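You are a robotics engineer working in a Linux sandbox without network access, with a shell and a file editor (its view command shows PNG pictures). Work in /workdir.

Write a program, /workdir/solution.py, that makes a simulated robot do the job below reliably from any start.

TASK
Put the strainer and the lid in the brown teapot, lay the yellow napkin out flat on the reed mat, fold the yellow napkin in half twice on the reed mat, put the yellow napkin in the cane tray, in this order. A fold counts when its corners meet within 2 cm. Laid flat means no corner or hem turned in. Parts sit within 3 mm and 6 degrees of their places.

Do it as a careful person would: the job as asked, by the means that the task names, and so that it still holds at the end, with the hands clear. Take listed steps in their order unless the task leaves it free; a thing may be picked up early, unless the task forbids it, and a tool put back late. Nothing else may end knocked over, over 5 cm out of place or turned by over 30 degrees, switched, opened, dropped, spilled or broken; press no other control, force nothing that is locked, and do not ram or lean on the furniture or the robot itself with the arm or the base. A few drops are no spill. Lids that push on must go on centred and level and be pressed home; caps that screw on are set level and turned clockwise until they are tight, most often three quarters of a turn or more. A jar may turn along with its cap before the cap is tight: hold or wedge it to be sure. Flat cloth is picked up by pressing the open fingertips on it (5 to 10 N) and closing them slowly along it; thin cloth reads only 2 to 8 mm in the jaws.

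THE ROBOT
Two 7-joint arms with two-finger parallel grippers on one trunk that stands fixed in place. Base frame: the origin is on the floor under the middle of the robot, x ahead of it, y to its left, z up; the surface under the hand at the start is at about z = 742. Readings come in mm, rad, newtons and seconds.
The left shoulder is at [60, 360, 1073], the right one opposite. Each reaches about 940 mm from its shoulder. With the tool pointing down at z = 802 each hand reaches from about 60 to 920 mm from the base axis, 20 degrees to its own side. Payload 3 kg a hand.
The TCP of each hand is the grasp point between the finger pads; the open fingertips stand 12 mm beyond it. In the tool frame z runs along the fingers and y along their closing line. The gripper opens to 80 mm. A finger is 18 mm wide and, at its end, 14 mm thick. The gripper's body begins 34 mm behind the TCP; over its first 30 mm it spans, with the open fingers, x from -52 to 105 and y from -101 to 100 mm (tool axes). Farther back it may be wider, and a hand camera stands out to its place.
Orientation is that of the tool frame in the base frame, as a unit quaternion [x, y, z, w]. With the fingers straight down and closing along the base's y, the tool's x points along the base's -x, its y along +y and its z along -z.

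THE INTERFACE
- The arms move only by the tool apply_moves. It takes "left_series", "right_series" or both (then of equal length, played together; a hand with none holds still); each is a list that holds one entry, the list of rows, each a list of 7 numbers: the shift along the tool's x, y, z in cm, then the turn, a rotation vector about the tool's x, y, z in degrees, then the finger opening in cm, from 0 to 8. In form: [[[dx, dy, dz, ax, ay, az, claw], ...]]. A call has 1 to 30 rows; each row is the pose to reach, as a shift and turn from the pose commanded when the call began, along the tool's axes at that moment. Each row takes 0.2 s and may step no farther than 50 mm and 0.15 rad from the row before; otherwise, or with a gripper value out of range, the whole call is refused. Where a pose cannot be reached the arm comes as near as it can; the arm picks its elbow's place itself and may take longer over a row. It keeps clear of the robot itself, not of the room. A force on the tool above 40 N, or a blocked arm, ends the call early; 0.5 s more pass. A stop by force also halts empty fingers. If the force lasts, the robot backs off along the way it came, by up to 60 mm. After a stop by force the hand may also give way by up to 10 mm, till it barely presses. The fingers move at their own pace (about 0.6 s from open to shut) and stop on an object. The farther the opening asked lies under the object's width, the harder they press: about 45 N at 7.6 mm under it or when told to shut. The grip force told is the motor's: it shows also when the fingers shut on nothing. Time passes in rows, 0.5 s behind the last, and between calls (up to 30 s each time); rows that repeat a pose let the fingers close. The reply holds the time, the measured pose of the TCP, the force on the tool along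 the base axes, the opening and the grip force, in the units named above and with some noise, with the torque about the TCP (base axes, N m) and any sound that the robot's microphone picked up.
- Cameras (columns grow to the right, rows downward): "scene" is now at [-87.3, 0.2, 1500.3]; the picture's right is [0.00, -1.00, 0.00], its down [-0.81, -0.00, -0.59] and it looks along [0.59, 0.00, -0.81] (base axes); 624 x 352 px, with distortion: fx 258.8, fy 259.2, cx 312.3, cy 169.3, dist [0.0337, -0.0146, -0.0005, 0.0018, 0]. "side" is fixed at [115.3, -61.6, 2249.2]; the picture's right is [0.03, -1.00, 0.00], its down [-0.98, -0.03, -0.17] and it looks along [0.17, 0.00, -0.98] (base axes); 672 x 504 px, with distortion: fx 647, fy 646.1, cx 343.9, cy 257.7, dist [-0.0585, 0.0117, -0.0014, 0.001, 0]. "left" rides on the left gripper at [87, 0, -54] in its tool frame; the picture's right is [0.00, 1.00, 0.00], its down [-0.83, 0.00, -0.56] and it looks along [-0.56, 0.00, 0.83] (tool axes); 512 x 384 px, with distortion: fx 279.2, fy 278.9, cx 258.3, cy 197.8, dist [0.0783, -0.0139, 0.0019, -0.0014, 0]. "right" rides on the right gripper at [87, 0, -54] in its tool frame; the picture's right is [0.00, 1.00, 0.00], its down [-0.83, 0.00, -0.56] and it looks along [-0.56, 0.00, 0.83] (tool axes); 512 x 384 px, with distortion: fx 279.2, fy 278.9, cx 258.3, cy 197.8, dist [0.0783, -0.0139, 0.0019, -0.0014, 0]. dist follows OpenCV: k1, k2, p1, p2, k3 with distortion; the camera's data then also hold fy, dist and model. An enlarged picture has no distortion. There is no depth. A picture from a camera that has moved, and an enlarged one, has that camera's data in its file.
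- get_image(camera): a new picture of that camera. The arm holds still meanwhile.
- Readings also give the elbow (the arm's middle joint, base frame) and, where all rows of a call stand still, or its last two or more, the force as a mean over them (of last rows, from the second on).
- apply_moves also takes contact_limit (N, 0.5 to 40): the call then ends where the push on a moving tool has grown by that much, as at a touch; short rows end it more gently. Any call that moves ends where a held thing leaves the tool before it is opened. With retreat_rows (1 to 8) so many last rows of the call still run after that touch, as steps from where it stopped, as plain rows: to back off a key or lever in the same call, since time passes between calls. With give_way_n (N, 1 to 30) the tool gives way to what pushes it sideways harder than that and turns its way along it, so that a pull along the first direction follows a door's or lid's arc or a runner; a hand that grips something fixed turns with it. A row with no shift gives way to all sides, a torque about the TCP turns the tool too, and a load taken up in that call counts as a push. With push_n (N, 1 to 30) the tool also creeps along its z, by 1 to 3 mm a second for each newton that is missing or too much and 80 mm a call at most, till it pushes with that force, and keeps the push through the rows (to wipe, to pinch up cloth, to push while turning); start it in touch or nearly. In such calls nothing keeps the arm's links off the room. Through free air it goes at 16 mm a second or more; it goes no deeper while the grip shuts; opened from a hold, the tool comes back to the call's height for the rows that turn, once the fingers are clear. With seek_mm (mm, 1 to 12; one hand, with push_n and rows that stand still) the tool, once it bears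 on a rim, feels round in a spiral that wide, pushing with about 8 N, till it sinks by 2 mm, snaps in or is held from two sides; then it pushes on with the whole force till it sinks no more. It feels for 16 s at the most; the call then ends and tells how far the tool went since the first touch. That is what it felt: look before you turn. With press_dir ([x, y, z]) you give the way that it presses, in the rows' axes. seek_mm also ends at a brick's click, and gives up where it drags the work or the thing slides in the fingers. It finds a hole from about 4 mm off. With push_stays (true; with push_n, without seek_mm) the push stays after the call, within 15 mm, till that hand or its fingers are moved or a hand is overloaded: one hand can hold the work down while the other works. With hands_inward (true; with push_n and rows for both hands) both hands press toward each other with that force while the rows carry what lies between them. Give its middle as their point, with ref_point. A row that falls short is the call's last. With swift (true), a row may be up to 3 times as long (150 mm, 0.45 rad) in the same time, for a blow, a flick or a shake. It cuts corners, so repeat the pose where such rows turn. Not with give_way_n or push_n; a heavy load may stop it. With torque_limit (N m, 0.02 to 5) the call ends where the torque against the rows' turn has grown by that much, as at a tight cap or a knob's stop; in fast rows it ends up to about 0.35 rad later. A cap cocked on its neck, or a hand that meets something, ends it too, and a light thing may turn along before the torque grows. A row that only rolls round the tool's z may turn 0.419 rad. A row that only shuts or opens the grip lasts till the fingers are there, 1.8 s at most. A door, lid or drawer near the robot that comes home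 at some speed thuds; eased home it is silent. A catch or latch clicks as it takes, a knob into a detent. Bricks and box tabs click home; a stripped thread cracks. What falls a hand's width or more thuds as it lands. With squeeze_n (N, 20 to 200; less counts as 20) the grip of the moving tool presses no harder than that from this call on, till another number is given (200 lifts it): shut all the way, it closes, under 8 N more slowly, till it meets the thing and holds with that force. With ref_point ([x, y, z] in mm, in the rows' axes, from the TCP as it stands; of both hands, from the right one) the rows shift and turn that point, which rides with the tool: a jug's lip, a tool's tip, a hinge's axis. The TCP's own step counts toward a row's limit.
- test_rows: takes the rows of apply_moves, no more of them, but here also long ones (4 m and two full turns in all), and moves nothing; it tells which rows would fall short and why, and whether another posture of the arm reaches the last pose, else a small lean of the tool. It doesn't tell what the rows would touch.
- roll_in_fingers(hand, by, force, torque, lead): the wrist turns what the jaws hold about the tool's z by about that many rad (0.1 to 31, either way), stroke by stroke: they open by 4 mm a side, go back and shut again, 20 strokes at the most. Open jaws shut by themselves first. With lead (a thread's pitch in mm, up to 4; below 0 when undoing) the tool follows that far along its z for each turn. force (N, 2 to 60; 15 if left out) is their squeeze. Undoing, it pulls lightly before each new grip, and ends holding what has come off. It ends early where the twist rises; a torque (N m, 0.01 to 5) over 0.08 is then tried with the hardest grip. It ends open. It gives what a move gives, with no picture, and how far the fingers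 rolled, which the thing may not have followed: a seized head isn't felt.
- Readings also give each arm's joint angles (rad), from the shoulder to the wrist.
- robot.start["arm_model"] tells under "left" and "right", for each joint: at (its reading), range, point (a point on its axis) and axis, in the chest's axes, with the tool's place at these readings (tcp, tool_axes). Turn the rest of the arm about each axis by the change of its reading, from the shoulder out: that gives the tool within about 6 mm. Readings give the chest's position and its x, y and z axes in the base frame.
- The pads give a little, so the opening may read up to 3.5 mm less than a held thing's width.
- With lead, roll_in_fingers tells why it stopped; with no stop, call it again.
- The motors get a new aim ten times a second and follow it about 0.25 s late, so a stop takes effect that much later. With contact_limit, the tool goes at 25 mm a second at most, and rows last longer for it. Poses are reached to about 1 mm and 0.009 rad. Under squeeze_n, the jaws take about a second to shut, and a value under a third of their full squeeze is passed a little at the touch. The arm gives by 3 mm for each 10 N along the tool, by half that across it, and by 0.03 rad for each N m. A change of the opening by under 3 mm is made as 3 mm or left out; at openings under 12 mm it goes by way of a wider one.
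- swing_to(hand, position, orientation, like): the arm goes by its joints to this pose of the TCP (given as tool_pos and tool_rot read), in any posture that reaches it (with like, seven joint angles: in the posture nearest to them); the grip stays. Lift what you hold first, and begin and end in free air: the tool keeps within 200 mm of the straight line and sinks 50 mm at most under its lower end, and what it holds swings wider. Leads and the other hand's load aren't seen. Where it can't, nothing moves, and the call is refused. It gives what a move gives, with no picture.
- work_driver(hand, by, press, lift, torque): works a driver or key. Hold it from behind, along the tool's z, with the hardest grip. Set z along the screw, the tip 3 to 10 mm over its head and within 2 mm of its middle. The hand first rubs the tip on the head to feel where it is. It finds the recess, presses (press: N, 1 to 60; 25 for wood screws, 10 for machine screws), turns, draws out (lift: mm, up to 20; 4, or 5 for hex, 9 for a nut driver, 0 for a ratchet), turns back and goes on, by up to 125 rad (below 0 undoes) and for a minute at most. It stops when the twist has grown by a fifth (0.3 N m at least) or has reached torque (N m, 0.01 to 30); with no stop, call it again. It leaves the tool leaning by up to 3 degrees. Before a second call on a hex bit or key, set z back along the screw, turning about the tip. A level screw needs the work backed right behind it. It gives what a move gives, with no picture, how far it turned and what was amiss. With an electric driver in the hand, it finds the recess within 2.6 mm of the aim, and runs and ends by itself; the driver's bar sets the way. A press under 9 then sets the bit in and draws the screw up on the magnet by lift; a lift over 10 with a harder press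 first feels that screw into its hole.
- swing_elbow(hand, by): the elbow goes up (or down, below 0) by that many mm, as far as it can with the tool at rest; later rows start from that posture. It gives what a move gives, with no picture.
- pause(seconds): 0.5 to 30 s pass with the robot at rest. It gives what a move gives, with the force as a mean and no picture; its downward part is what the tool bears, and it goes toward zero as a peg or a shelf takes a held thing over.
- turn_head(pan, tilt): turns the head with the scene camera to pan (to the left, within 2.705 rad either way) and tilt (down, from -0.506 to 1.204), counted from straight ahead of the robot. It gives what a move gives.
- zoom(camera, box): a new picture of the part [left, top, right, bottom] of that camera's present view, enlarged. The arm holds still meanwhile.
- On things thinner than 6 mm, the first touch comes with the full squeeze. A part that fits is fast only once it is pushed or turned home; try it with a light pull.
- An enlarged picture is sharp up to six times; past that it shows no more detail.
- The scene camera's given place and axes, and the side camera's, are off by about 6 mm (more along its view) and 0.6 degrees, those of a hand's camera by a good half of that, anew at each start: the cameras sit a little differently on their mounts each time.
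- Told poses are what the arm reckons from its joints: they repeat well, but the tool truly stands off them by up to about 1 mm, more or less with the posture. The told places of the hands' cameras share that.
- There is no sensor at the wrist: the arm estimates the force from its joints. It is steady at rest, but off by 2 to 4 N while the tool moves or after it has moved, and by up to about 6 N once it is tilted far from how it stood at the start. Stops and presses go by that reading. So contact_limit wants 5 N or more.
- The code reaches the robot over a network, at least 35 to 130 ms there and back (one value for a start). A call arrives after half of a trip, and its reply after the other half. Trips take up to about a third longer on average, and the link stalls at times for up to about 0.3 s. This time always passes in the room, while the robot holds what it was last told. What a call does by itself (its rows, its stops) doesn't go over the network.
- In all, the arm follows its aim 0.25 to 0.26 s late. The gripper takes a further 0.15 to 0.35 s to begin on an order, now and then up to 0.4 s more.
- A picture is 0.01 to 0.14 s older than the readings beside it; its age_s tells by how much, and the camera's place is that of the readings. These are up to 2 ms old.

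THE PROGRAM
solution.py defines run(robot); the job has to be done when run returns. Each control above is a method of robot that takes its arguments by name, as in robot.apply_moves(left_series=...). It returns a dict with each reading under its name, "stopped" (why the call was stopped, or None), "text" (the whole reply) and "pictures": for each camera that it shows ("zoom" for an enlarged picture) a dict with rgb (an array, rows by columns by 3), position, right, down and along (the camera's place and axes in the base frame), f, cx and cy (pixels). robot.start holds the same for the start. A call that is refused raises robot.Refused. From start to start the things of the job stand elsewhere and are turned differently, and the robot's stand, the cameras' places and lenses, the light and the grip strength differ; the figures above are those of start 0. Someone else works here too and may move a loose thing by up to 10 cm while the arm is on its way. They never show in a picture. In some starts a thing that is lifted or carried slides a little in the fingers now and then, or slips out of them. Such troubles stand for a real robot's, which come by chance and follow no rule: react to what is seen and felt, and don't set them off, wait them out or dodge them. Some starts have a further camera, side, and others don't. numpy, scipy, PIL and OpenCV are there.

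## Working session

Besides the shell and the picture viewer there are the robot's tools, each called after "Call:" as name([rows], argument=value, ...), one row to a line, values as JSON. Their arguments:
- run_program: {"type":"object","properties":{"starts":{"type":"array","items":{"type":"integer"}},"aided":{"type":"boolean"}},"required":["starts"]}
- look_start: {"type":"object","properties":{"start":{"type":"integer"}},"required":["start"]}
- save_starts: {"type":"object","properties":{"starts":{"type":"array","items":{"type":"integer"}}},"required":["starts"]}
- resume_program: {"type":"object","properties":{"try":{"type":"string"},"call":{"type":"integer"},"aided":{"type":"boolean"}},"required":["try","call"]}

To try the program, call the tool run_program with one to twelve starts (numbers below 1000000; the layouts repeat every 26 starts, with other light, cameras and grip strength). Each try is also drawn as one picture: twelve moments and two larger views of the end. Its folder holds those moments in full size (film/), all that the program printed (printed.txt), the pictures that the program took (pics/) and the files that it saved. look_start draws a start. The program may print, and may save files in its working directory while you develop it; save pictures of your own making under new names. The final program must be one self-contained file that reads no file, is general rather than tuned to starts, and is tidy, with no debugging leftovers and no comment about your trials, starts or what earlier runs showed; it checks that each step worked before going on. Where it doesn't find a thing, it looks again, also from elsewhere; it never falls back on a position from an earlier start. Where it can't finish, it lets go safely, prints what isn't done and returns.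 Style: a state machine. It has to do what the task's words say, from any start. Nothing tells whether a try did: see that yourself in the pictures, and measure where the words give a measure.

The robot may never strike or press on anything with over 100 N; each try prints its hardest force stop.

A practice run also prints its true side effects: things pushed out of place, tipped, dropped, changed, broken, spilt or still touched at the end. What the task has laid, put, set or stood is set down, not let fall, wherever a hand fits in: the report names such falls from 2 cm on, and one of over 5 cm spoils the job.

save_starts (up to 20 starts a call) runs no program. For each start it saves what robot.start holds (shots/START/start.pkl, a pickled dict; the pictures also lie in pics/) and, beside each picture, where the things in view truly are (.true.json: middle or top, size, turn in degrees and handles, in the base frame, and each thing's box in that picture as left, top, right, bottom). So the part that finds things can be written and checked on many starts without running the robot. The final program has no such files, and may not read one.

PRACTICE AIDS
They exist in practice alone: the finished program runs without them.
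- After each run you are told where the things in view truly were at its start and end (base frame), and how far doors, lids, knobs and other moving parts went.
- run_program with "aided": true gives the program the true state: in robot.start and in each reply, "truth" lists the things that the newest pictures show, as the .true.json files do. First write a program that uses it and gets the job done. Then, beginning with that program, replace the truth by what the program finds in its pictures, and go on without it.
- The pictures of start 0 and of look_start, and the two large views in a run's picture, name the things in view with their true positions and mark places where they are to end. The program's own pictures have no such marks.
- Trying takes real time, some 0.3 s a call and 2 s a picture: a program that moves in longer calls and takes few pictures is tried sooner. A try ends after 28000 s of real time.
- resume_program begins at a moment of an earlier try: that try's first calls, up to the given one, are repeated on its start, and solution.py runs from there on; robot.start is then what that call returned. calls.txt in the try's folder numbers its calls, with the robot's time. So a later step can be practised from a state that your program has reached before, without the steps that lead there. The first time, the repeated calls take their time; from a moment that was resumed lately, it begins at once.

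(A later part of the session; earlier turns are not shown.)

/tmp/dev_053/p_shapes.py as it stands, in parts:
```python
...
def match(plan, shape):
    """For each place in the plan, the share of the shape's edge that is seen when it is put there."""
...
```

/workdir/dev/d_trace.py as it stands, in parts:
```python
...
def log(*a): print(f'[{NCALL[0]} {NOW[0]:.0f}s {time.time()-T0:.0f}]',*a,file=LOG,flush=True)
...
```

```bash
cd /workdir; ls; ls -d tries/083* 2>/dev/null || ls -d */083* ; cat tools/seq.py; cat tools/f4.py; cat tools/layers.py; cat tools/sub.py
```

```text
__pycache__
dev
dev_bak_0800
dev_bak_0940
dev_bak_1015
dev_bak_1100
dev_old
pics
runs
shots
solution.py
start0
tools
runs/083_start237
runs/083_start241
runs/083_start243
runs/083_start245
runs/083_start246
runs/083_start247
runs/083_start248
runs/083_start249
runs/083_start251
runs/083_start255
runs/083_start257
runs/083_start259
import sys,glob,re
for f in sorted(glob.glob(f'/workdir/runs/{sys.argv[1]}*/log.txt')):
    out=[]
    for l in open(f):
        m=re.search(r'\[(\d+) (\d+)s.*NAPKIN after (\S*) area (\d+).*flaws (\[.*?\])? open (\S+) near (\d+) all (\d+)',l)
        if m:
            d=m[3]; x=f"{d}:{m[6][1:] if m[6][0]=='0' else m[6]}"
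            if m[5]: x+='/'+str(int(max(map(float,m[5][1:-1].split()))))
            if d[:4] in('fold','stow'): x+=f"({m[7] if d=='fold_once' else m[8]})@{m[2]}"
            if not out or out[-1].split('@')[0]!=x.split('@')[0]: out.append(x)
        elif 'STUCK' in l or 'CRASH' in l: out.append(l.strip()[:70])
        elif 'pinch False' in l: out.append('MISS')
        elif 'slide False' in l: out.append('noslide')
        elif 'part_slipped' in l: out.append('slip')
        elif ' DONE ' in l: out.append('DONE')
        elif 'STOP' in l and 'as much as' not in l and 'held thing' not in l: out.append('STOP')
        elif ' END ' in l: out.append('END'+l.split('END')[1][:2]+' t='+l.split()[1])
    print(f.split('/')[-2][4:],' '.join(out)); print()
import sys,glob,re,json,numpy as np
def i(v): return '('+','.join(f'{x:3.0f}' for x in v)+')'
for run in sys.argv[1].split(','):
  for f in sorted(glob.glob(f'/workdir/runs/{run}*/log.txt')):
    st={}; kind=None; sc=''
    for l in open(f):
        if 'STATE fold_' in l: kind=l.split()[-1]; st={} if kind=='fold_again' else st
        if ' QUAD ' in l: Q=np.array(json.loads(l.split('QUAD')[1]))
        if ' SCOOP ' in l: sc=l.split('SCOOP')[1].strip()
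        if ' STAGE ' in l:
            m=re.search(r'STAGE (\S+) (.*)',l); S={k:np.array(v) for k,v in json.loads(m[2]).items()}
            if kind=='fold_once':
                if m[1]=='start': near=np.argsort(S['C'][:,0])[:2]
                continue
            st[m[1]]=S
            if m[1]!='done' or 'open' not in st or 'grip' not in st: continue
            d=Q[1:3].mean(0)-Q[[0,3]].mean(0); L=np.linalg.norm(d); d/=L; C0=st['start']['C']; o=np.argsort(C0[:,:2]@d); src,dst=o[:2],o[2:]
            s=np.array([-d[1],d[0]]); sg=np.sign(s@(C0[:,:2].mean(0)-Q.mean(0))); s*=sg; h='L' if sg>0 else 'R'
            order=[*sorted(dst,key=lambda k:k in near),*sorted(src,key=lambda k:k not in near)]
            G=st['grip']; A=st['arc7']; D=st['done']['C'][order]
            print(f.split('runs/')[1][:3]+'_'+f.split('start')[1].split('/')[0],h,'o',G['o'],'L0',i((C0[order[:2]][::-1]-C0[order[2:]])[:,:2]@d),'far@grip',i((G['C']-C0)[order[:2],:2]@d),'tip@grip',i((G['C'][order[2:],:2]-G[h][:2])@d),'z',i(G['C'][order[2:],2]-G[h][2]),'far@arc',i((A['C']-C0)[order[:2],:2]@d),'unroll',i((D[2:,:2]-A[h][:2])@d),'v',i((D[2:,:2]-D[0,:2])@d),sc[sc.index('{'):] if sc else '')
import sys,glob,re,json,numpy as np
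def i(v): return '('+','.join(f'{x:.0f}' for x in v)+')'
for run in sys.argv[1].split(','):
  for f in sorted(glob.glob(f'/workdir/runs/{run}*/log.txt')):
    st={}; kind=None
    for l in open(f):
        if 'STATE fold_' in l: kind=l.split()[-1]; st={} if kind=='fold_again' else st
        if ' QUAD ' in l: Q=np.array(json.loads(l.split('QUAD')[1]))
        if ' STAGE ' in l:
            m=re.search(r'STAGE (\S+) (.*)',l); S={k:np.array(v) for k,v in json.loads(m[2]).items()}
            if kind=='fold_once':
                if m[1]=='start': near=np.argsort(S['C'][:,0])[:2]
                continue
            st[m[1]]=S
            if m[1]!='stowed' or 'open' not in st: continue
            d=Q[1:3].mean(0)-Q[[0,3]].mean(0); d/=np.linalg.norm(d); C0=st['start']['C']; o=np.argsort(C0[:,:2]@d); src,dst=o[:2],o[2:]
            s=np.array([-d[1],d[0]]); s*=np.sign(s@(C0[:,:2].mean(0)-Q.mean(0)))
            order=[*sorted(dst,key=lambda k:k in near),*sorted(src,key=lambda k:k not in near)]
            out=[f.split('start')[1].split('/')[0]]
            for k in('done','scooped','stowed'):
                C=st[k]['C'][order]; dd,ss=d,s
                if k=='stowed': dd=np.array([0,1.]); ss=np.array([np.sign(C[:,0].mean()-S['R'][0]),0])
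                R=C-C[0]; out+=['|',k[:4],'v',i(R[1:,:2]@dd),'u',i(R[1:,:2]@ss),'z',i(R[1:,2])] if k!='arc7' else ['z',i(C[2:,2]-st[k]['R'][2])]
            print(*out,'base moved',i([(st['scooped']['C'][order[0]]-st['done']['C'][order[0]])[:2]@d]),'jaw',st['scooped']['o'][1],S['o'][1],'head',round(np.degrees(np.arctan2(d[1],d[0]))))
def sub(p,*pairs):
    p=f'/workdir/dev/{p}.py'; s=open(p).read()
    for a,b in pairs:
        assert s.count(a)==1,(p,a,s.count(a)); s=s.replace(a,b)
    open(p,'w').write(s)
def between(p,a,b,new):
    f=f'/workdir/dev/{p}.py'; s=open(f).read(); i=s.index(a); j=s.index(b,i) if b else len(s); open(f,'w').write(s[:i]+new+s[j:])
```

```bash
cd /workdir; sed -n 38,90p dev/p_eyes.py; ls runs/083_start259 | head -20; head -c 3000 runs/083_start259/calls.txt; grep -n "move\|SWING\|TEXT" runs/083_start259/log.txt | head -60
```

```text
class Eyes:
    """Takes the hand cameras over the table and corrects their pictures."""

    SIGHT_LINE = unit([-0.46, 0.0, 0.89])  # in the tool frame, through a part of the picture clear of the fingers

    def __init__(self, arms):
        self.arms = arms
        self.errors = {camera: np.zeros(6) for camera in (*HANDS, "scene")}
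        self.gains = {camera: np.ones(3) for camera in self.errors}  # they make the mat look grey
        self.lens, self.mount = {}, {}
        for hand in HANDS:
            position, rotation = arms.pose(hand)
            self.lens[hand] = lens = View(arms.robot.start["pictures"][hand])
            self.mount[hand] = (lens.position - position) @ rotation, lens.axes @ rotation

    def view(self, camera):
        picture = self.arms.call("get_image", camera=camera)["pictures"][camera]
        return View(picture, self.gains[camera]).remounted(self.errors[camera])

    def close_up(self, hand, middle, half):
        """An enlarged view of the square about the middle."""
        position, rotation = self.arms.pose(hand)
        lens = copy.copy(self.lens[hand])
        lens.position, lens.axes = position + rotation @ self.mount[hand][0], self.mount[hand][1] @ rotation.T
        uv = np.clip(lens.pixels(middle + half * np.array([[1, 1, 0], [1, -1, 0], [-1, 1, 0], [-1, -1, 0]])), 0, lens.size)
        if np.ptp(uv, axis=0).min() < 40:
            return self.view(hand)
        reply = self.arms.call("zoom", camera=hand, box=[int(v) for v in (*uv.min(0), *uv.max(0))])
        return View(reply["pictures"]["zoom"], self.gains[hand]).remounted(self.errors[hand])

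    def station(self, hand, target, yaw, distance):
        """The pose from which the camera looks at the target as steeply as the arm allows."""
        hinge = at(-across(along(self.arms.bearing(hand, target))), 0)
        stops = []
        for lean in sorted(range(-24, 49, 3), key=abs):
            rotation = turn(hinge, lean) @ tool(yaw, -27)
            stops.append(To(target - rotation @ (self.mount[hand][0] + distance * self.SIGHT_LINE), rotation, 80.0))
        return min(stops, key=lambda stop: max(abs(self.arms.spare(hand, *stop[:2]) - 125), 110))

    def parked(self, hand, clear_of):
        """A pose on the hand's own side, well away from that place."""
        return To(np.array([600.0, SIDE[hand] * max(440, SIDE[hand] * clear_of[1] + 430), 960.0]), tool(-30 * SIDE[hand]), 80.0)

    def go_over(self, target, hand=None, yaw=0.0, distance=430.0):
        """Brings a camera over the target and tells whose it is."""
        hand = hand or HANDS[int(target[1] < -30)]
        stop = self.station(hand, target, yaw, distance)
        self.arms.travel({hand: stop, other(hand): self.parked(other(hand), stop.position)})
        return hand


calls.txt
film
film.png
log.txt
memo0013_find_part.pkl
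memo0053_find_part.pkl
memo0087_spread.pkl
memo0099_spread.pkl
memo0111_spread.pkl
memo0127_spread.pkl
memo0138_spread.pkl
memo0143_spread.pkl
memo0153_spread.pkl
memo0165_spread.pkl
memo0179_spread.pkl
memo0184_spread.pkl
memo0192_spread.pkl
memo0194_spread.pkl
memo0202_spread.pkl
memo0214_spread.pkl
1 0.1 s get_image
2 2.7 s apply_moves
3 2.7 s get_image
4 6.3 s apply_moves
5 6.4 s get_image
6 10.7 s apply_moves
7 10.8 s get_image
8 13.2 s apply_moves
9 14.4 s apply_moves
10 17.1 s apply_moves
11 17.2 s get_image
12 21.5 s apply_moves
13 21.6 s get_image
14 25.4 s apply_moves
15 25.4 s get_image
16 32.0 s apply_moves
17 33.0 s apply_moves
18 33.0 s zoom
19 34.0 s apply_moves
20 36.0 s apply_moves
21 36.0 s zoom
22 38.1 s apply_moves
23 39.1 s apply_moves
24 41.9 s apply_moves
25 43.6 s apply_moves
26 45.5 s apply_moves
27 51.8 s apply_moves
28 52.8 s apply_moves
29 52.9 s zoom
30 53.9 s apply_moves
31 55.4 s apply_moves
32 55.5 s zoom
33 57.1 s apply_moves
34 59.2 s apply_moves
35 60.2 s apply_moves
36 60.2 s zoom
37 61.8 s apply_moves
38 62.8 s apply_moves
39 62.9 s zoom
40 63.9 s apply_moves
41 65.7 s apply_moves
42 65.7 s zoom
43 67.8 s apply_moves
44 68.8 s apply_moves
45 72.7 s apply_moves
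46 74.9 s apply_moves
47 75.0 s zoom
48 76.2 s apply_moves
49 77.0 s apply_moves
50 80.4 s apply_moves
51 82.2 s apply_moves
52 84.2 s apply_moves
53 84.2 s zoom
54 87.8 s apply_moves
55 87.8 s get_image
56 89.8 s apply_moves
57 90.9 s apply_moves
58 91.9 s apply_moves
59 95.9 s swing_to
60 97.0 s apply_moves
61 97.1 s zoom
62 98.1 s apply_moves
63 99.8 s apply_moves
64 99.9 s zoom
65 101.8 s apply_moves
66 102.8 s apply_moves
67 106.2 s apply_moves
68 107.9 s apply_moves
69 109.9 s apply_moves
70 116.6 s apply_moves
71 118.9 s swing_to
72 119.9 s apply_moves
73 120.0 s zoom
74 120.9 s apply_moves
75 122.7 s apply_moves
76 122.8 s zoom
77 124.2 s apply_moves
78 125.2 s apply_moves
79 128.9 s apply_moves
80 130.9 s apply_moves
81 130.9 s zoom
82 132.1 s apply_moves
83 132.9 s apply_moves
84 135.0 s apply_moves
85 136.9 s apply_moves
86 139.1 s apply_moves
87 139.1 s zoom
88 142.6 s apply_moves
89 142.7 s zoom
90 147.1 s apply_moves
91 148.8 s apply_moves
92 150.0 s apply_moves
93 152.3 s apply_moves
94 153.0 s apply_moves
95 154.7 s apply_moves
96 159.7 s apply_moves
97 163.4 s apply_moves
98 164.1 s apply_moves
99 165.5 s apply_moves
100 168.2 s apply_moves
101 168.3 s zoom
102 168.6 s test_rows
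103 173.7 s apply_moves
104 174.7 s apply_moves
105 177.4 s apply_moves
106 178.2 s apply_moves
107 179.3 s apply_moves
108 185.9 s apply_moves
109 188.7 s apply_moves
110 189.6 s apply_moves
111 191.5 s apply_moves
112 197.5 s apply_moves
113 199.0 s swing_to
114 200.7 s swing_to
115 200.8 s zoom
116 201.0 s test_rows
117 201.1 s test_rows
118 207.5 s apply_moves
119 209.2 s apply_moves
120 210.2 s apply_moves
121 211.4 s apply_moves
122 212.1 s apply_moves
123 213.3 s apply_moves
124 219.8 s apply_moves
125 223.4 s apply_moves
126 224.2 s apply_moves
127 225.5 s apply_moves
128 228.5 s apply_moves
129 228.5 s zoom
130 228.8 s test_rows
131 232.3 s apply_moves
132 233.3 s apply_moves
133 239.8 s apply_moves
134 240.5 s apply_moves
135 241.7 s apply_moves
136 248.3 s apply_moves
137 249.5 s apply_moves
138 251.4 s apply_moves
139 255.6 s apply_moves
140 255.6 2:[8 13s 22]    TEXT ['left hand out of reach, approached as far as the arm can: row 9 (row 9: the arm is stretched; short by 5.0 mm and 0.105 rad)']
3:[8 13s 22]    move False {'left': (0.0, 0.0), 'right': (0.0, 0.0)}
10:[20 36s 54]    moved {'contact_limit': 7} L[793.8  29.6 793.1] F[ 0.3 -0.1  0.3] o80.0
14:[25 44s 67]    moved {'contact_limit': 5} L[ 575.9 -120.   795.3] F[-1.9 -1.2 -1.1] o57.6
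15:[25 44s 67]    move False {'left': (0.0, 0.0)}
19:[31 55s 82]    moved {'contact_limit': 7} R[ 577.9 -118.4  811.2] F[ 2.1 -0.7  2.3] o80.0
20:[31 55s 82]    move False {'right': (0.0, 0.0)}
26:[41 66s 98]    moved {'contact_limit': 7} R[ 494.7 -127.4  794.3] F[-1.   0.2  1. ] o80.0
31:[50 80s 129]    moved {'contact_limit': 6} R[ 770.4 -622.7  837.6] F[-0.4 -0.6  1.9] o57.6
32:[50 80s 129]    move False {'right': (0.0, 0.0)}
36:[56 90s 144]    TEXT ['left hand out of reach, approached as far as the arm can: row 6 (row 6: the arm is stretched; short by 5.0 mm and 0.07 rad)']
37:[56 90s 144]    move False {'left': (0.0, 0.0), 'right': (1.8, 0.003)}
38:[58 92s 146]    TEXT ['left hand out of reach, approached as far as the arm can: row 2 (row 2: the arm is stretched; short by 8.0 mm and 0.105 rad)']
39:[58 92s 146]    move False {'left': (0.0, 0.0)}
40:[59 96s 150]    SWING left False
42:[63 100s 162]    moved {'contact_limit': 7} L[894.   60.6 771.9] F[-0.1  1.1 -3.1] o49.6
46:[68 108s 182]    moved {'contact_limit': 5} L[ 576.  -117.6  774.1] F[-0.4  0.9 -2.5] o16.8
47:[68 108s 182]    move False {'left': (0.0, 0.0)}
49:[71 119s 194]    SWING left True
51:[75 123s 199]    moved {'contact_limit': 7} R[ 577.7 -118.1  772.9] F[-0.3 -3.   1.4] o49.6
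56:[84 135s 223]    moved {'contact_limit': 6} R[ 770.5 -623.8  860.8] F[0.1 0.5 1.5] o16.8
57:[84 135s 223]    move False {'right': (0.0, 0.0)}
64:[95 155s 263]    move True {'left': (3.7, 0.011)}
67:[96 160s 284]    move True {'left': (6.5, 0.012)}
73:[107 179s 376]    move True {'left': (3.8, 0.013), 'right': (1.1, 0.006)}
78:[113 199s 463]    SWING left True
79:[114 201s 466]    SWING right True
95:[137 250s 676]    TEXT ['left hand out of reach, approached as far as the arm can: row 2 (row 2: the arm is stretched; short by 4.0 mm and 0.0 rad)']
98:[139 256s 687]    move True {'right': (0.4, 0.001), 'left': (4.1, 0.012)}
104:[143 265s 713]    move True {'left': (4.2, 0.011), 'right': (0.6, 0.009)}
107:[144 271s 719]    move True {'right': (0.5, 0.004), 'left': (3.6, 0.008)}
112:[151 281s 743]    move True {'left': (4.4, 0.007), 'right': (1.1, 0.003)}
116:[154 288s 755]    move True {'right': (0.6, 0.008), 'left': (4.0, 0.011)}
117:[156 290s 760]    move True {'right': (0.3, 0.003), 'left': (3.7, 0.009)}
122:[163 301s 785]    move True {'left': (5.5, 0.008), 'right': (0.9, 0.004)}
126:[166 307s 797]    move True {'right': (0.6, 0.005), 'left': (4.0, 0.005)}
127:[168 309s 800]    move True {'right': (0.3, 0.005), 'left': (3.8, 0.005)}
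132:[175 320s 828]    move True {'left': (4.7, 0.008), 'right': (1.1, 0.004)}
140:[184 345s 904]    move True {'left': (4.6, 0.009), 'right': (1.1, 0.007)}
146:[190 360s 940]    move True {'left': (4.0, 0.01), 'right': (1.0, 0.005)}
148:[192 366s 959]    move True {'left': (5.1, 0.007), 'right': (1.0, 0.004)}
151:[193 370s 966]    move True {'right': (0.6, 0.002), 'left': (3.8, 0.008)}
171:[203 374s 1004]    move True {'right': (0.8, 0.009), 'left': (3.7, 0.01)}
178:[210 384s 1045]    move True {'left': (4.1, 0.008), 'right': (1.4, 0.006)}
183:[215 398s 1128]    move True {'right': (0.6, 0.004), 'left': (3.8, 0.008)}
187:[219 406s 1150]    move True {'left': (4.3, 0.008), 'right': (1.4, 0.007)}
194:[224 422s 1192]    move True {'left': (4.7, 0.005), 'right': (0.7, 0.004)}
201:[232 436s 1233]    move True {'left': (5.2, 0.01), 'right': (1.2, 0.006)}
205:[235 443s 1251]    move True {'right': (0.5, 0.005), 'left': (4.1, 0.011)}
206:[239 446s 1257]    move True {'right': (0.3, 0.007), 'left': (3.6, 0.011)}
211:[246 455s 1285]    move True {'left': (4.3, 0.004), 'right': (1.4, 0.003)}
215:[249 463s 1301]    move True {'right': (0.1, 0.006), 'left': (3.6, 0.008)}
223:[261 490s 1395]    move True {'right': (0.6, 0.002), 'left': (3.6, 0.006)}
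224:[262 495s 1402]    SWING right True
229:[269 504s 1441]    move True {'left': (4.5, 0.009), 'right': (1.4, 0.006)}
234:[273 517s 1497]    move True {'right': (0.8, 0.004), 'left': (3.6, 0.008)}
239:[280 529s 1527]    move True {'left': (4.4, 0.006), 'right': (1.9, 0.006)}
243:[283 538s 1548]    move True {'right': (1.0, 0.004), 'left': (3.9, 0.008)}
248:[290 548s 1579]    move True {'left': (4.5, 0.007), 'right': (0.7, 0.011)}
260:[306 577s 1696]    move True {'left': (4.5, 0.009), 'right': (1.4, 0.006)}
```

```bash
cd /workdir; python3 tools/seq.py 083; python3 tools/layers.py 083
```

```text
start237 :.23 drag:.4 lay:.64 lay:.92/6 comb6:.95/1 iron3:.96/-2 tauten:.99/-5 fold_once:.5(13)@287 turn_strip:.5 fold_again:.27(22)@336 stow:.26(21)@369 DONE start_over:.42 lay:.91/35 noslide turn_round:.91/32 comb0:.97/7 comb2:.97/6 iron2:.99/-2 fold_once:.5(13)@522 turn_strip:.51 fold_again:.27(21)@570 stow:.25(20)@606 DONE start_over:.39 lay:.48 lay:.91/25 comb6:.96/1 iron2:.96/2 comb2:.96/1 fold_once:.49(13)@758 turn_strip:.5 fold_again:.27(25)@806 stow:.25(25)@840 start_over:.51 lay:.94/2 iron3:.95/2 iron4:.98/1 iron1:.95/-2 tauten:.99/-4 END 3 t=966s

start241 :.22 drag:.41 lay:.77 lay:.96/-1 fold_once:.49(13)@214 turn_strip:.51 fold_again:.27(48)@262 start_over:.27 drag:.28 drag:.37 lay:.59 lay:.81 lay:.85/3303 noslide turn_round:.85/1918 noslide noslide noslide lay:.92/-1 tauten:.96/-1 fold_once:.49(30)@487 start_over:.38 lay:.82/10 STOP tauten:.83/3 lay:.95/10 comb0:.97/-3 tauten:.98/-3 fold_once:.97/1(287)@653 fold_once:.49(14)@684 turn_strip:.5 fold_again:.28(20)@732 start_over:.43 lay:.75 lay:.9/15 comb0:.94/10 comb2:.95/3 iron2:.95/3 comb2:.95/3 iron4:.96/4 comb4:.96/5 iron0:.97/3 END 2 t=973s

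start243 :.23 drag:.44 lay:.93/15 comb3:.96/7 comb3:.95/5 iron3:.95/5 comb3:.96/5 lay:.96/10 comb2:.97/4 iron3:.95/-1 tauten:.99/0 fold_once:.49(11)@332 turn_strip:.5 fold_again:.28(22)@380 stow:.26(21)@414 start_over:.43 lay:.71 lay:.91/15 comb4:.94/16 comb2:.93/9 iron2:.94/5 iron4:.95/2 iron5:.91/1 iron6:.89/2 iron2:.89/8 iron2:.89/0 tauten:.93/2 tauten:.95/2 fold_once:.49(15)@675 turn_strip:.5 fold_again:.27(17)@722 stow:.25(18)@755 DONE start_over:.44 lay:.9/25 comb4:.93/13 comb2:.93/15 iron2:.89/11 comb2:.92/12 iron2:.88/11 MISS lay:.86/11 comb2:.92/8 iron2:.94/3 iron4:.95/0 END 2 t=971s

start245 :.23 drag:.26 lay:.33 lay:.37 lay:.41 lay:.62 drag:.36 lay:.79 lay:.87/25 comb0:.92/15 comb6:.95/3 iron4:.96/1 iron7:.97/-3 tauten:.98/-2 fold_once:.96/-5(290)@445 fold_once:.96/-4(288)@471 fold_once:.5(12)@502 turn_strip:.5 fold_again:.26(20)@560 stow:.25(25)@594 start_over:.56 lay:.87/35 comb2:.94/8 comb0:.95/8 comb4:.95/8 iron4:.97/0 fold_once:.51(22)@751 start_over:.4 lay:.42 lay:.39 drag:.36 lay:.86/37 noslide turn_round:.87/9 tauten:.87/9 lay:.95/16 comb2:.95/6 END 2 t=969s

start246 :.2 drag:.35 lay:.39 MISS lay:.39 lay:.61 lay:.89/22 comb4:.9/32 iron4:.91/45 lay:.93/28 comb4:.94/1 iron5:.95/-1 fold_once:.5(7)@358 turn_strip:.5 fold_again:.26(22)@409 stow:.24(20)@449 DONE start_over:.42 lay:.89/30 comb0:.96/3 iron5:.92/3 iron4:.93/4 comb4:.94/4 iron4:.91/5 MISS lay:.89/16 comb6:.94/3 iron5:.93/2 iron4:.94/4 comb4:.95/1 tauten:.95/2 lay:.92/4 iron7:.9/2 iron2:.9/2 tauten:.96/3 comb7:.96/4 iron7:.92/1 tauten:.96/1 fold_once:.5(13)@837 turn_strip:.5 fold_again:.28(38)@889 stow:.26(33)@931 DONE start_over:.4 MISS END 2 t=974s

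start247 :.21 drag:.41 lay:.71 MISS lay:.7 lay:.73 lay:.91/12 comb6:.97/0 tauten:.99/0 fold_once:.5(6)@330 turn_strip:.51 fold_again:.51(297)@358 fold_again:.27(15)@394 stow:.26(16)@427 DONE start_over:.23 peel:.53 lay:.77 lay:.95/-4 centre:.94/-4 tauten:.98/-6 fold_once:.5(4)@601 turn_strip:.51 fold_again:.5(291)@647 fold_again:.28(31)@688 stow:.26(28)@722 DONE start_over:.29 lay:.31 drag:.35 lay:.39 lay:.64 lay:.73 lay:.91/16 noslide turn_round:.91/17 comb6:.94/10 noslide turn_round:.94/10 END 2 t=965s

start248 :.22 drag:.34 lay:.6 lay:.93/6 comb2:.94/8 iron2:.94/8 comb2:.94/7 iron2:.94/8 MISS lay:.93/8 comb2:.95/7 iron2:.95/7 comb2:.95/7 iron2:.95/8 lay:.95/5 comb2:.96/6 iron2:.96/6 lay:.96/6 comb2:.96/6 iron2:.96/6 comb2:.96/7 iron2:.96/6 lay:.95/5 comb2:.95/6 iron2:.95/6 comb2:.96/6 iron2:.96/6 lay:.96/6 comb2:.96/6 iron2:.96/6 lay:.97/6 comb2:.96/6 iron2:.96/7 comb2:.96/7 iron2:.96/6 lay:.96/5 comb2:.96/7 iron2:.96/6 comb2:.96/6 iron2:.96/7 lay:.96/6 comb2:.96/6 iron2:.96/6 lay:.97/5 comb2:.96/6 iron2:.96/6 comb2:.97/6 iron2:.97/6 lay:.97/6 comb2:.97/7 iron2:.97/6 comb2:.96/6 iron2:.96/5 lay:.97/5 comb2:.96/6 iron2:.96/6 comb2:.97/6 iron2:.97/6 END 2 t=976s

start249 :.23 drag:.3 lay:.59 lay:.88/14 tauten:.94/-3 tauten:.94/-4 tauten:.96/-4 fold_once:.48(11)@263 start_over:.34 lay:.6 lay:.57 lay:.89/14 comb6:.93/12 comb0:.94/13 iron0:.96/2 iron5:.93/7 comb4:.94/6 iron4:.92/3 turn_round:.92/4 comb7:.94/-1 tauten:.96/-2 fold_once:.5(13)@553 turn_strip:.5 STOP fold_again:.5(285)@584 fold_again:.5(294)@615 fold_again:.5(296)@644 fold_again:.27(110)@676 start_over:.37 lay:.7 lay:.96/0 iron6:.97/-3 tauten:.97/-3 tauten:.97/-4 fold_once:.49(13)@802 turn_strip:.5 fold_again:.27(29)@851 stow:.26(30)@890 DONE start_over:.26 peel:.32 END 2 t=968s

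start251 :.21 drag:.38 MISS lay:.38 lay:.62 lay:.92/31 noslide turn_round:.93/30 comb0:.97/1 iron2:.98/-4 tauten:.99/-4 fold_once:.5(11)@318 turn_strip:.51 fold_again:.5(295)@365 fold_again:.28(23)@398 start_over:.45 peel:.43 lay:.91/7 comb6:.95/-2 fold_once:.5(19)@528 turn_strip:.5 fold_again:.27(18)@576 stow:.25(17)@610 DONE start_over:.4 peel:.39 lay:.51 lay:.87/14 tauten:.87/11 tauten:.87/12 lay:.89/26 comb6:.94/5 iron6:.96/-1 tauten:.99/-1 fold_once:.5(13)@855 turn_strip:.5 fold_again:.28(21)@902 start_over:.44 peel:.42 END 2 t=987s

start255 :.26 drag:.28 drag:.41 lay:.4 lay:.65 lay:.77 MISS lay:.79 lay:.85/37 comb4:.91/15 iron4:.92/12 comb0:.94/12 iron0:.94/9 comb0:.95/8 iron0:.9/14 lay:.92/5 comb0:.95/5 iron0:.97/8 comb0:.96/9 iron0:.88/12 lay:.93/4 STOP iron7:.93/4 iron0:.93/6 comb0:.94/6 centre:.95/5 centre:.94/7 iron0:.94/6 lay:.93/4 STOP iron7:.93/5 comb0:.95/5 iron0:.95/7 comb0:.95/5 iron0:.96/6 lay:.92/10 comb2:.95/5 comb6:.95/5 iron6:.96/5 comb6:.96/5 iron2:.96/5 comb6:.96/4 MISS END 2 t=966s

start257 :.22 drag:.35 lay:.6 lay:.75 lay:.87/0 tauten:.88/1 MISS lay:.86/8 comb2:.94/6 iron2:.94/8 comb2:.95/8 iron2:.95/8 lay:.94/8 comb2:.95/8 iron2:.97/2 iron6:.97/-1 fold_once:.95/0(285)@424 fold_once:.49(15)@456 turn_strip:.5 fold_again:.27(169)@503 start_over:.31 lay:.45 lay:.48 lay:.87/41 comb4:.91/23 iron4:.89/31 lay:.92/13 comb4:.92/14 iron4:.93/12 comb6:.95/11 iron6:.97/8 comb6:.96/6 comb2:.96/6 iron6:.97/8 MISS lay:.94/22 comb2:.96/7 lay:.95/14 comb6:.96/11 iron6:.96/8 comb6:.97/7 iron6:.97/8 lay:.94/15 END 2 t=964s

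start259 :.25 drag:.32 lay:.47 drag:.54 lay:.91/11 noslide turn_round:.78 MISS lay:.77 MISS lay:.77 lay:.83/33 tauten:.86/37 comb0:.91/19 noslide noslide noslide noslide turn_round:.91/20 iron4:.91/19 lay:.89/17 tauten:.92/17 noslide turn_round:.73 MISS lay:.72 MISS lay:.7 drag:.43 lay:.78 MISS lay:.76 lay:.75 MISS lay:.73 drag:.55 lay:.77 lay:.92/26 noslide turn_round:.85/17 tauten:.85/18 MISS lay:.84/21 tauten:.84/21 lay:.9/26 noslide turn_round:.88/10 comb6:.9/12 iron6:.93/30 lay:.92/18 noslide turn_round:.92/10 comb0:.94/9 noslide turn_round:.91/7 comb6:.93/13 iron6:.95/4 noslide turn_round:.94/4 comb0:.94/3 iron5:.95/1 END 3 t=978s

237 | done v (-2,11,-9) u (3,9,12) z (3,10,16) | scoo v (-2,11,-8) u (3,8,10) z (3,10,16) | stow v (0,14,-6) u (1,5,6) z (4,10,16) base moved (11) jaw 2.8 23.9 head 33
237 | done v (-2,11,-5) u (3,12,13) z (0,7,15) | scoo v (-2,10,-6) u (3,12,11) z (0,8,15) | stow v (-1,12,-7) u (2,10,10) z (0,8,15) base moved (15) jaw 3.4 24.5 head 33
237 | done v (-2,6,-18) u (2,11,8) z (0,0,8) | scoo v (-2,7,-16) u (2,12,6) z (0,1,6) | stow v (-1,1,-23) u (1,8,4) z (0,3,7) base moved (15) jaw 2.8 23.6 head 34
243 | done v (2,18,6) u (-1,8,-3) z (0,10,15) | scoo v (2,19,5) u (-2,6,-4) z (0,10,16) | stow v (-6,6,-9) u (2,14,7) z (0,12,17) base moved (14) jaw 2.9 23.9 head 33
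243 | done v (-2,14,6) u (3,7,10) z (0,2,8) | scoo v (-2,18,8) u (3,7,9) z (0,3,9) | stow v (-5,10,-2) u (1,8,12) z (0,6,8) base moved (3) jaw 3.4 23.5 head 33
245 | done v (-5,11,-1) u (0,-1,-1) z (0,-2,14) | scoo v (-4,11,-7) u (1,-2,-0) z (0,-2,16) | stow v (-6,2,-19) u (1,-3,-2) z (-1,0,14) base moved (18) jaw 2.6 23.7 head 34
246 | done v (1,21,1) u (2,-0,6) z (1,6,15) | scoo v (1,20,-2) u (2,1,2) z (1,8,16) | stow v (-2,11,-8) u (2,2,7) z (0,12,17) base moved (16) jaw 3.6 23.7 head -34
246 | done v (-2,30,26) u (-1,-22,-5) z (1,0,11) | scoo v (-0,31,27) u (-1,-24,-8) z (1,-2,12) | stow v (-3,25,11) u (-1,-19,-4) z (1,0,17) base moved (16) jaw 2.6 23.7 head -33
247 | done v (0,11,-1) u (-6,5,8) z (1,0,8) | scoo v (1,11,-3) u (-5,6,6) z (1,0,8) | stow v (-1,10,-4) u (-5,6,5) z (1,1,9) base moved (14) jaw 3.5 23.4 head 33
247 | done v (-1,29,18) u (0,-1,-3) z (1,0,1) | scoo v (-1,29,17) u (-1,-4,-5) z (1,0,1) | stow v (-5,23,10) u (-2,-6,-8) z (1,0,2) base moved (24) jaw 2.8 23.8 head 36
249 | done v (1,28,26) u (1,-5,-5) z (1,8,9) | scoo v (2,31,30) u (0,-4,-5) z (1,9,9) | stow v (-1,26,16) u (1,-7,-1) z (1,11,12) base moved (7) jaw 2.4 23.4 head -34
251 | done v (-3,9,4) u (-6,3,5) z (1,10,12) | scoo v (-3,6,-2) u (-7,3,3) z (1,11,13) | stow v (-2,4,-4) u (-7,2,3) z (1,11,14) base moved (14) jaw 3.8 23.8 head 35
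```

```bash
cd /workdir; python3 tools/f4.py 083; echo; python3 tools/f4.py 082 | cut -c1-200
```

```text
083_237 R o [2.5 3.1] L0 (286,289) far@grip ( -1, -1) tip@grip ( -0, -0) z (  7,-12) far@arc (  1, -2) unroll ( 37, 17) v ( 11, -9) {'slid over': np.int64(0)}
083_237 R o [3.1 3.4] L0 (287,292) far@grip ( -3, -2) tip@grip ( -1, -0) z ( -8,-15) far@arc ( -3, -1) unroll ( 40, 24) v ( 11, -5) {'slid over': np.int64(0)}
083_237 R o [7.1 2.5] L0 (288,289) far@grip ( -3, -2) tip@grip (  0,  0) z ( 10, -2) far@arc (  1,  1) unroll ( 37, 14) v (  6,-18) {'slid over': np.int64(0)}
083_241 R o [2.7 2.4] L0 (289,283) far@grip ( -1, -1) tip@grip (  0, -0) z ( -1,-13) far@arc (  3,  5) unroll ( 51, 25) v ( 19, -6) {'slid over': np.int64(0)}
083_241 R o [3.  2.7] L0 (281,286) far@grip ( -0, -1) tip@grip ( -0,  0) z (  5,-11) far@arc (  3,  2) unroll ( 37, 22) v ( 15, -0) {'slid over': np.int64(0)}
083_243 R o [1.8 2.6] L0 (289,286) far@grip ( -3, -3) tip@grip (  1, -0) z ( -8,-12) far@arc ( -3, -0) unroll ( 38, 26) v ( 18,  6) {'slid over': np.int64(0)}
083_243 R o [2.6 2.8] L0 (289,294) far@grip ( -2, -2) tip@grip ( -1, -1) z ( 10,-14) far@arc ( -4, -1) unroll ( 43, 35) v ( 14,  6) {'slid over': np.int64(0)}
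083_245 R o [6.3 2.2] L0 (286,294) far@grip ( -1, -2) tip@grip (  1,  1) z ( 10,-13) far@arc (  1, -0) unroll ( 39, 27) v ( 11, -1) {'slid over': np.int64(0)}
083_246 L o [2.6 2.6] L0 (285,284) far@grip ( -1,  0) tip@grip ( -0, -0) z ( -4,-12) far@arc (  0,  3) unroll ( 46, 26) v ( 21,  1) {'slid over': np.int64(0)}
083_246 L o [2.6 2.6] L0 (282,289) far@grip ( -6, -8) tip@grip (  0, -1) z (  8,-13) far@arc ( -6, -6) unroll ( 52, 48) v ( 30, 26) {'slid over': np.int64(0)}
083_247 R o [2.1 2.4] L0 (292,297) far@grip ( -5, -5) tip@grip (  1,  1) z ( 10, -2) far@arc ( -5, -4) unroll ( 34, 21) v ( 11, -1) {'slid over': np.int64(0), 'blocked': 1}
083_247 R o [2.8 2.4] L0 (288,285) far@grip ( -1, -3) tip@grip ( -3, -1) z ( 20,  2) far@arc ( -0,  1) unroll ( 58, 47) v ( 29, 18) {'slid over': np.int64(0), 'blocked': 1, 'missed': 1}
083_249 L o [9.8 2.4] L0 (290,291) far@grip ( -1, -1) tip@grip ( -5, -2) z (-12,-14) far@arc ( -2, -2) unroll ( 42,-65) v ( 19,-88) {'slid over': np.int64(0), 'jammed': 1, 'rolled up': 2}
083_249 L o [4.2 2.8] L0 (289,291) far@grip ( -3, -3) tip@grip ( -2, -0) z ( -6, -7) far@arc ( -1, -0) unroll ( 51, 49) v ( 28, 26) {'slid over': np.int64(1), 'jammed': 1}
083_251 R o [2.4 3.5] L0 (294,291) far@grip ( -3, -5) tip@grip ( -1, -0) z (-10,-13) far@arc ( -3, -4) unroll ( 40, 38) v ( 21, 19) {'slid over': np.int64(0), 'rolled up': 1}
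083_251 R o [2.4 2.8] L0 (283,290) far@grip ( -2, -2) tip@grip (  0, -0) z ( -6,-11) far@arc (  3,  3) unroll ( 35, 30) v (  9,  4) {'slid over': np.int64(0)}
083_251 R o [2.8 2.8] L0 (281,289) far@grip ( -1, -1) tip@grip ( -1,  0) z ( -1, -9) far@arc ( -1,  1) unroll ( 37, 34) v ( 16, 12) {'slid over': np.int64(0)}
083_257 R o [2.5 2.2] L0 (278,284) far@grip ( -1, -1) tip@grip (  0,-36) z ( -4,-34) far@arc ( -1,  0) unroll ( 32,-68) v (  8,-93) {'slid over': np.int64(0)}

082_208 L o [2.3 2.8] L0 (284,287) far@grip ( -3, -5) tip@grip (  1,  0) z (  6,-12) far@arc ( -2, -7) unroll ( 22, 10) v ( -1,-12) {}
082_209 L o [2.5 2.9] L0 (283,294) far@grip ( -3, -1) tip@grip ( -2,  0) z ( 13,  6) far@arc (  2,  7) unroll ( 66, 55) v ( 26, 16) {}
082_210 R o [2.8 2.8] L0 (286,289) far@grip ( -3, -3) tip@grip ( -0, -0) z ( -2, -8) far@arc ( -3, -1) unroll ( 35, 26) v ( 10,  2) {}
082_212 R o [2.6 2.1] L0 (287,283) far@grip ( -1, -2) tip@grip ( -0,  0) z ( 11,-12) far@arc (  2,  3) unroll ( 33, 22) v (  9, -3) {'rolled up': 1}
082_213 L o [2.2 3.5] L0 (287,290) far@grip ( -3, -3) tip@grip (  1,  0) z (  8,  6) far@arc ( -2, -3) unroll ( 36, 35) v ( 10,  8) {}
082_216 R o [2.6 3.2] L0 (289,290) far@grip ( -2, -2) tip@grip ( -1,  0) z ( -3, -6) far@arc ( -2, -1) unroll ( 34, 34) v (  8,  8) {}
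082_218 R o [2.2 2.6] L0 (289,292) far@grip ( -1, -1) tip@grip (  1, -0) z (-15,-15) far@arc (  4,  3) unroll ( 44, 41) v ( 12,  9) {}
082_224 R o [1.9 2.3] L0 (290,291) far@grip ( -4, -4) tip@grip (  0, -0) z (  9,  1) far@arc ( -3, -3) unroll ( 43, 36) v ( 19, 12) {'rolled up': 1}
082_227 R o [2.7 2.7] L0 (291,283) far@grip ( -2, -2) tip@grip ( -1,  0) z (  8,  4) far@arc ( -1, -1) unroll ( 54, 47) v ( 27, 20) {}
```

```bash
cd /workdir; nproc; python3 - <<'E'
import glob,re,collections
runs=collections.defaultdict(list)
for f in sorted(glob.glob('runs/*/log.txt')):
    r=f.split('/')[1][:3]
    L=[re.match(r'\[(\d+) (\d+)s (\d+)\]',l) for l in open(f)]
    L=[tuple(map(int,m.groups())) for m in L if m]
    if len(L)>3: runs[r].append((L[-1][1]-L[1][1],L[-1][2]-L[1][2]))
for r,v in runs.items():
    if int(r)>55: print(r,len(v),' '.join(f'{a}/{b/max(a,1):.1f}' for a,b in v))
E
```

```text
2
056 1 37/4.6
057 1 19/3.6
058 1 20/2.9
059 1 63/3.7
060 1 26/5.1
061 1 24/5.9
062 1 23/5.5
063 1 23/4.2
064 1 22/5.0
065 1 21/4.6
066 1 48/4.2
067 12 391/3.1 393/3.1 358/3.1 584/2.8 374/3.2 40/1.6 344/3.1 492/2.9 491/3.0 462/3.1 456/3.1 323/3.6
068 1 28/3.7
069 1 25/4.1
070 1 25/3.6
071 1 29/3.4
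072 1 38/2.9
073 1 30/3.4
074 1 42/3.2
075 1 30/4.7
076 1 60/2.2
077 1 67/4.5
078 1 39/4.6
079 1 32/4.1
080 12 739/2.7 857/3.0 340/2.7 858/3.0 851/3.1 370/2.7 360/2.8 859/2.5 412/2.7 846/2.8 615/2.4 412/2.8
081 12 617/2.8 630/3.2 629/3.2 615/3.2 624/3.2 613/3.0 616/2.8 612/3.3 647/2.8 619/2.9 623/3.0 626/2.8
082 12 631/2.8 639/3.4 633/3.2 632/2.8 646/3.0 637/3.3 638/3.4 652/3.2 628/2.6 655/2.9 630/2.6 634/2.5
083 12 952/3.8 959/3.5 958/3.2 955/3.6 960/3.4 948/3.9 963/2.8 955/3.5 973/3.6 952/2.9 950/3.1 965/3.2
```

```bash
cd /workdir; cat tools/spread.py; ls tools; ls runs/08[0-3]*/v*_check_stowed_napkin.pkl | wc -l; ls runs/08[0-3]*/v*_check_fold_napkin.pkl | wc -l; ls runs/0[67]*/v*_check_stowed_napkin.pkl | wc -l
```

```text
import sys; sys.path.insert(0,'/workdir/tools')
from common import *
ns=allns(); globals().update({k:ns[k] for k in('unit','dist','across','crossing','Table')})
ims=[]; rows=[]
for run in sys.argv[1].split(','):
  for r in sorted(glob.glob(f'/workdir/runs/{run}')):
    for f in sorted(glob.glob(r+'/v*check_*napkin.pkl')):
        d=ld(ns,f)
        if d['did'] not in sys.argv[2].split(','): continue
        Cn=np.array(d['truth']['yellow napkin']['own_corners'],float)
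        t=Table(None,None); t.mat,t.tray,t.tray_yaw=d['mat'],d['tray'],d['tray_yaw']
        o=t.napkin_in(d['v'],d['c'],280); m,s,l=o.box()
        if np.linalg.norm(l)>200: continue
        ref=np.median(Cn[:,:2],0); a,b=(unit(x)*np.sign(x@(m-ref)) for x in(s,l))
        corner=m-(a*np.linalg.norm(s)+b*np.linalg.norm(l))/2
        (h1,p1),(h2,p2)=o.top_hem(corner,a,b),o.top_hem(corner,b,a)
        raw=crossing(h1,h2); top=o.plan.lifted(raw,9)
        tips=[o.edge[np.argmin(o.edge@w)] for w in(a+.4*b,b+.4*a)]
        P=np.array([top,*tips]); est=np.linalg.norm(P[:,None]-P,axis=-1).max()
        D2=np.linalg.norm(Cn[:,None,:2]-Cn[:,:2],axis=-1).max(); D3=np.linalg.norm(Cn[:,None]-Cn,axis=-1).max()
        name=r.split('/')[-1][:3]+'_'+r.split('start')[-1]+' '+d['did'][-5:]
        print(name,f'plain {p1:.3f} {p2:.3f} est {est:.0f} true2 {D2:.0f} true3 {D3:.0f} top-nearest {np.linalg.norm(Cn[:,:2]-top,axis=1).min():.0f} box',np.linalg.norm([s,l],axis=1).round())
        p=ns['Plan'](d['v'],d['c'],115,t.floor(d['c'])+1,230/240); im=bgr(p.rgb*1.)
        px=lambda q:tuple(map(int,p.pixels(q).round()))
        for h in(h1,h2): cv2.line(im,px(h[0]),px(h[0]+130*h[1]),(255,0,0),1)
        for c in Cn: cv2.circle(im,px(c),2,(0,0,255),-1)
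        for q in tips: cv2.circle(im,px(q),3,(0,160,0),1)
        im=np.ascontiguousarray(im[::-1,::-1]); label(im,name); label(im,f'{min(p1,p2):.3f} e{est:.0f} t{D2:.0f}/{D3:.0f}',232); ims.append(im)
sheet(ims[:40],8)
b.sh
big.py
closes.py
common.py
corn2.py
corners.py
cures.py
cz.py
drawn.py
ex.py
f2.py
f3.py
f4.py
fake.py
fills.py
flaws.py
flawstat.py
folds.py
hand.py
layers.py
lifts.py
mk.sh
mont.py
naps.py
ov2.py
overview.py
plans.py
preflat.py
presses.py
probe.py
quaderr.py
reach.py
rows.py
seq.py
smoke.py
snaps.py
spread.py
stages.py
strip.py
sub.py
tagged.py
trials.py
unf.py
31
191
11
```

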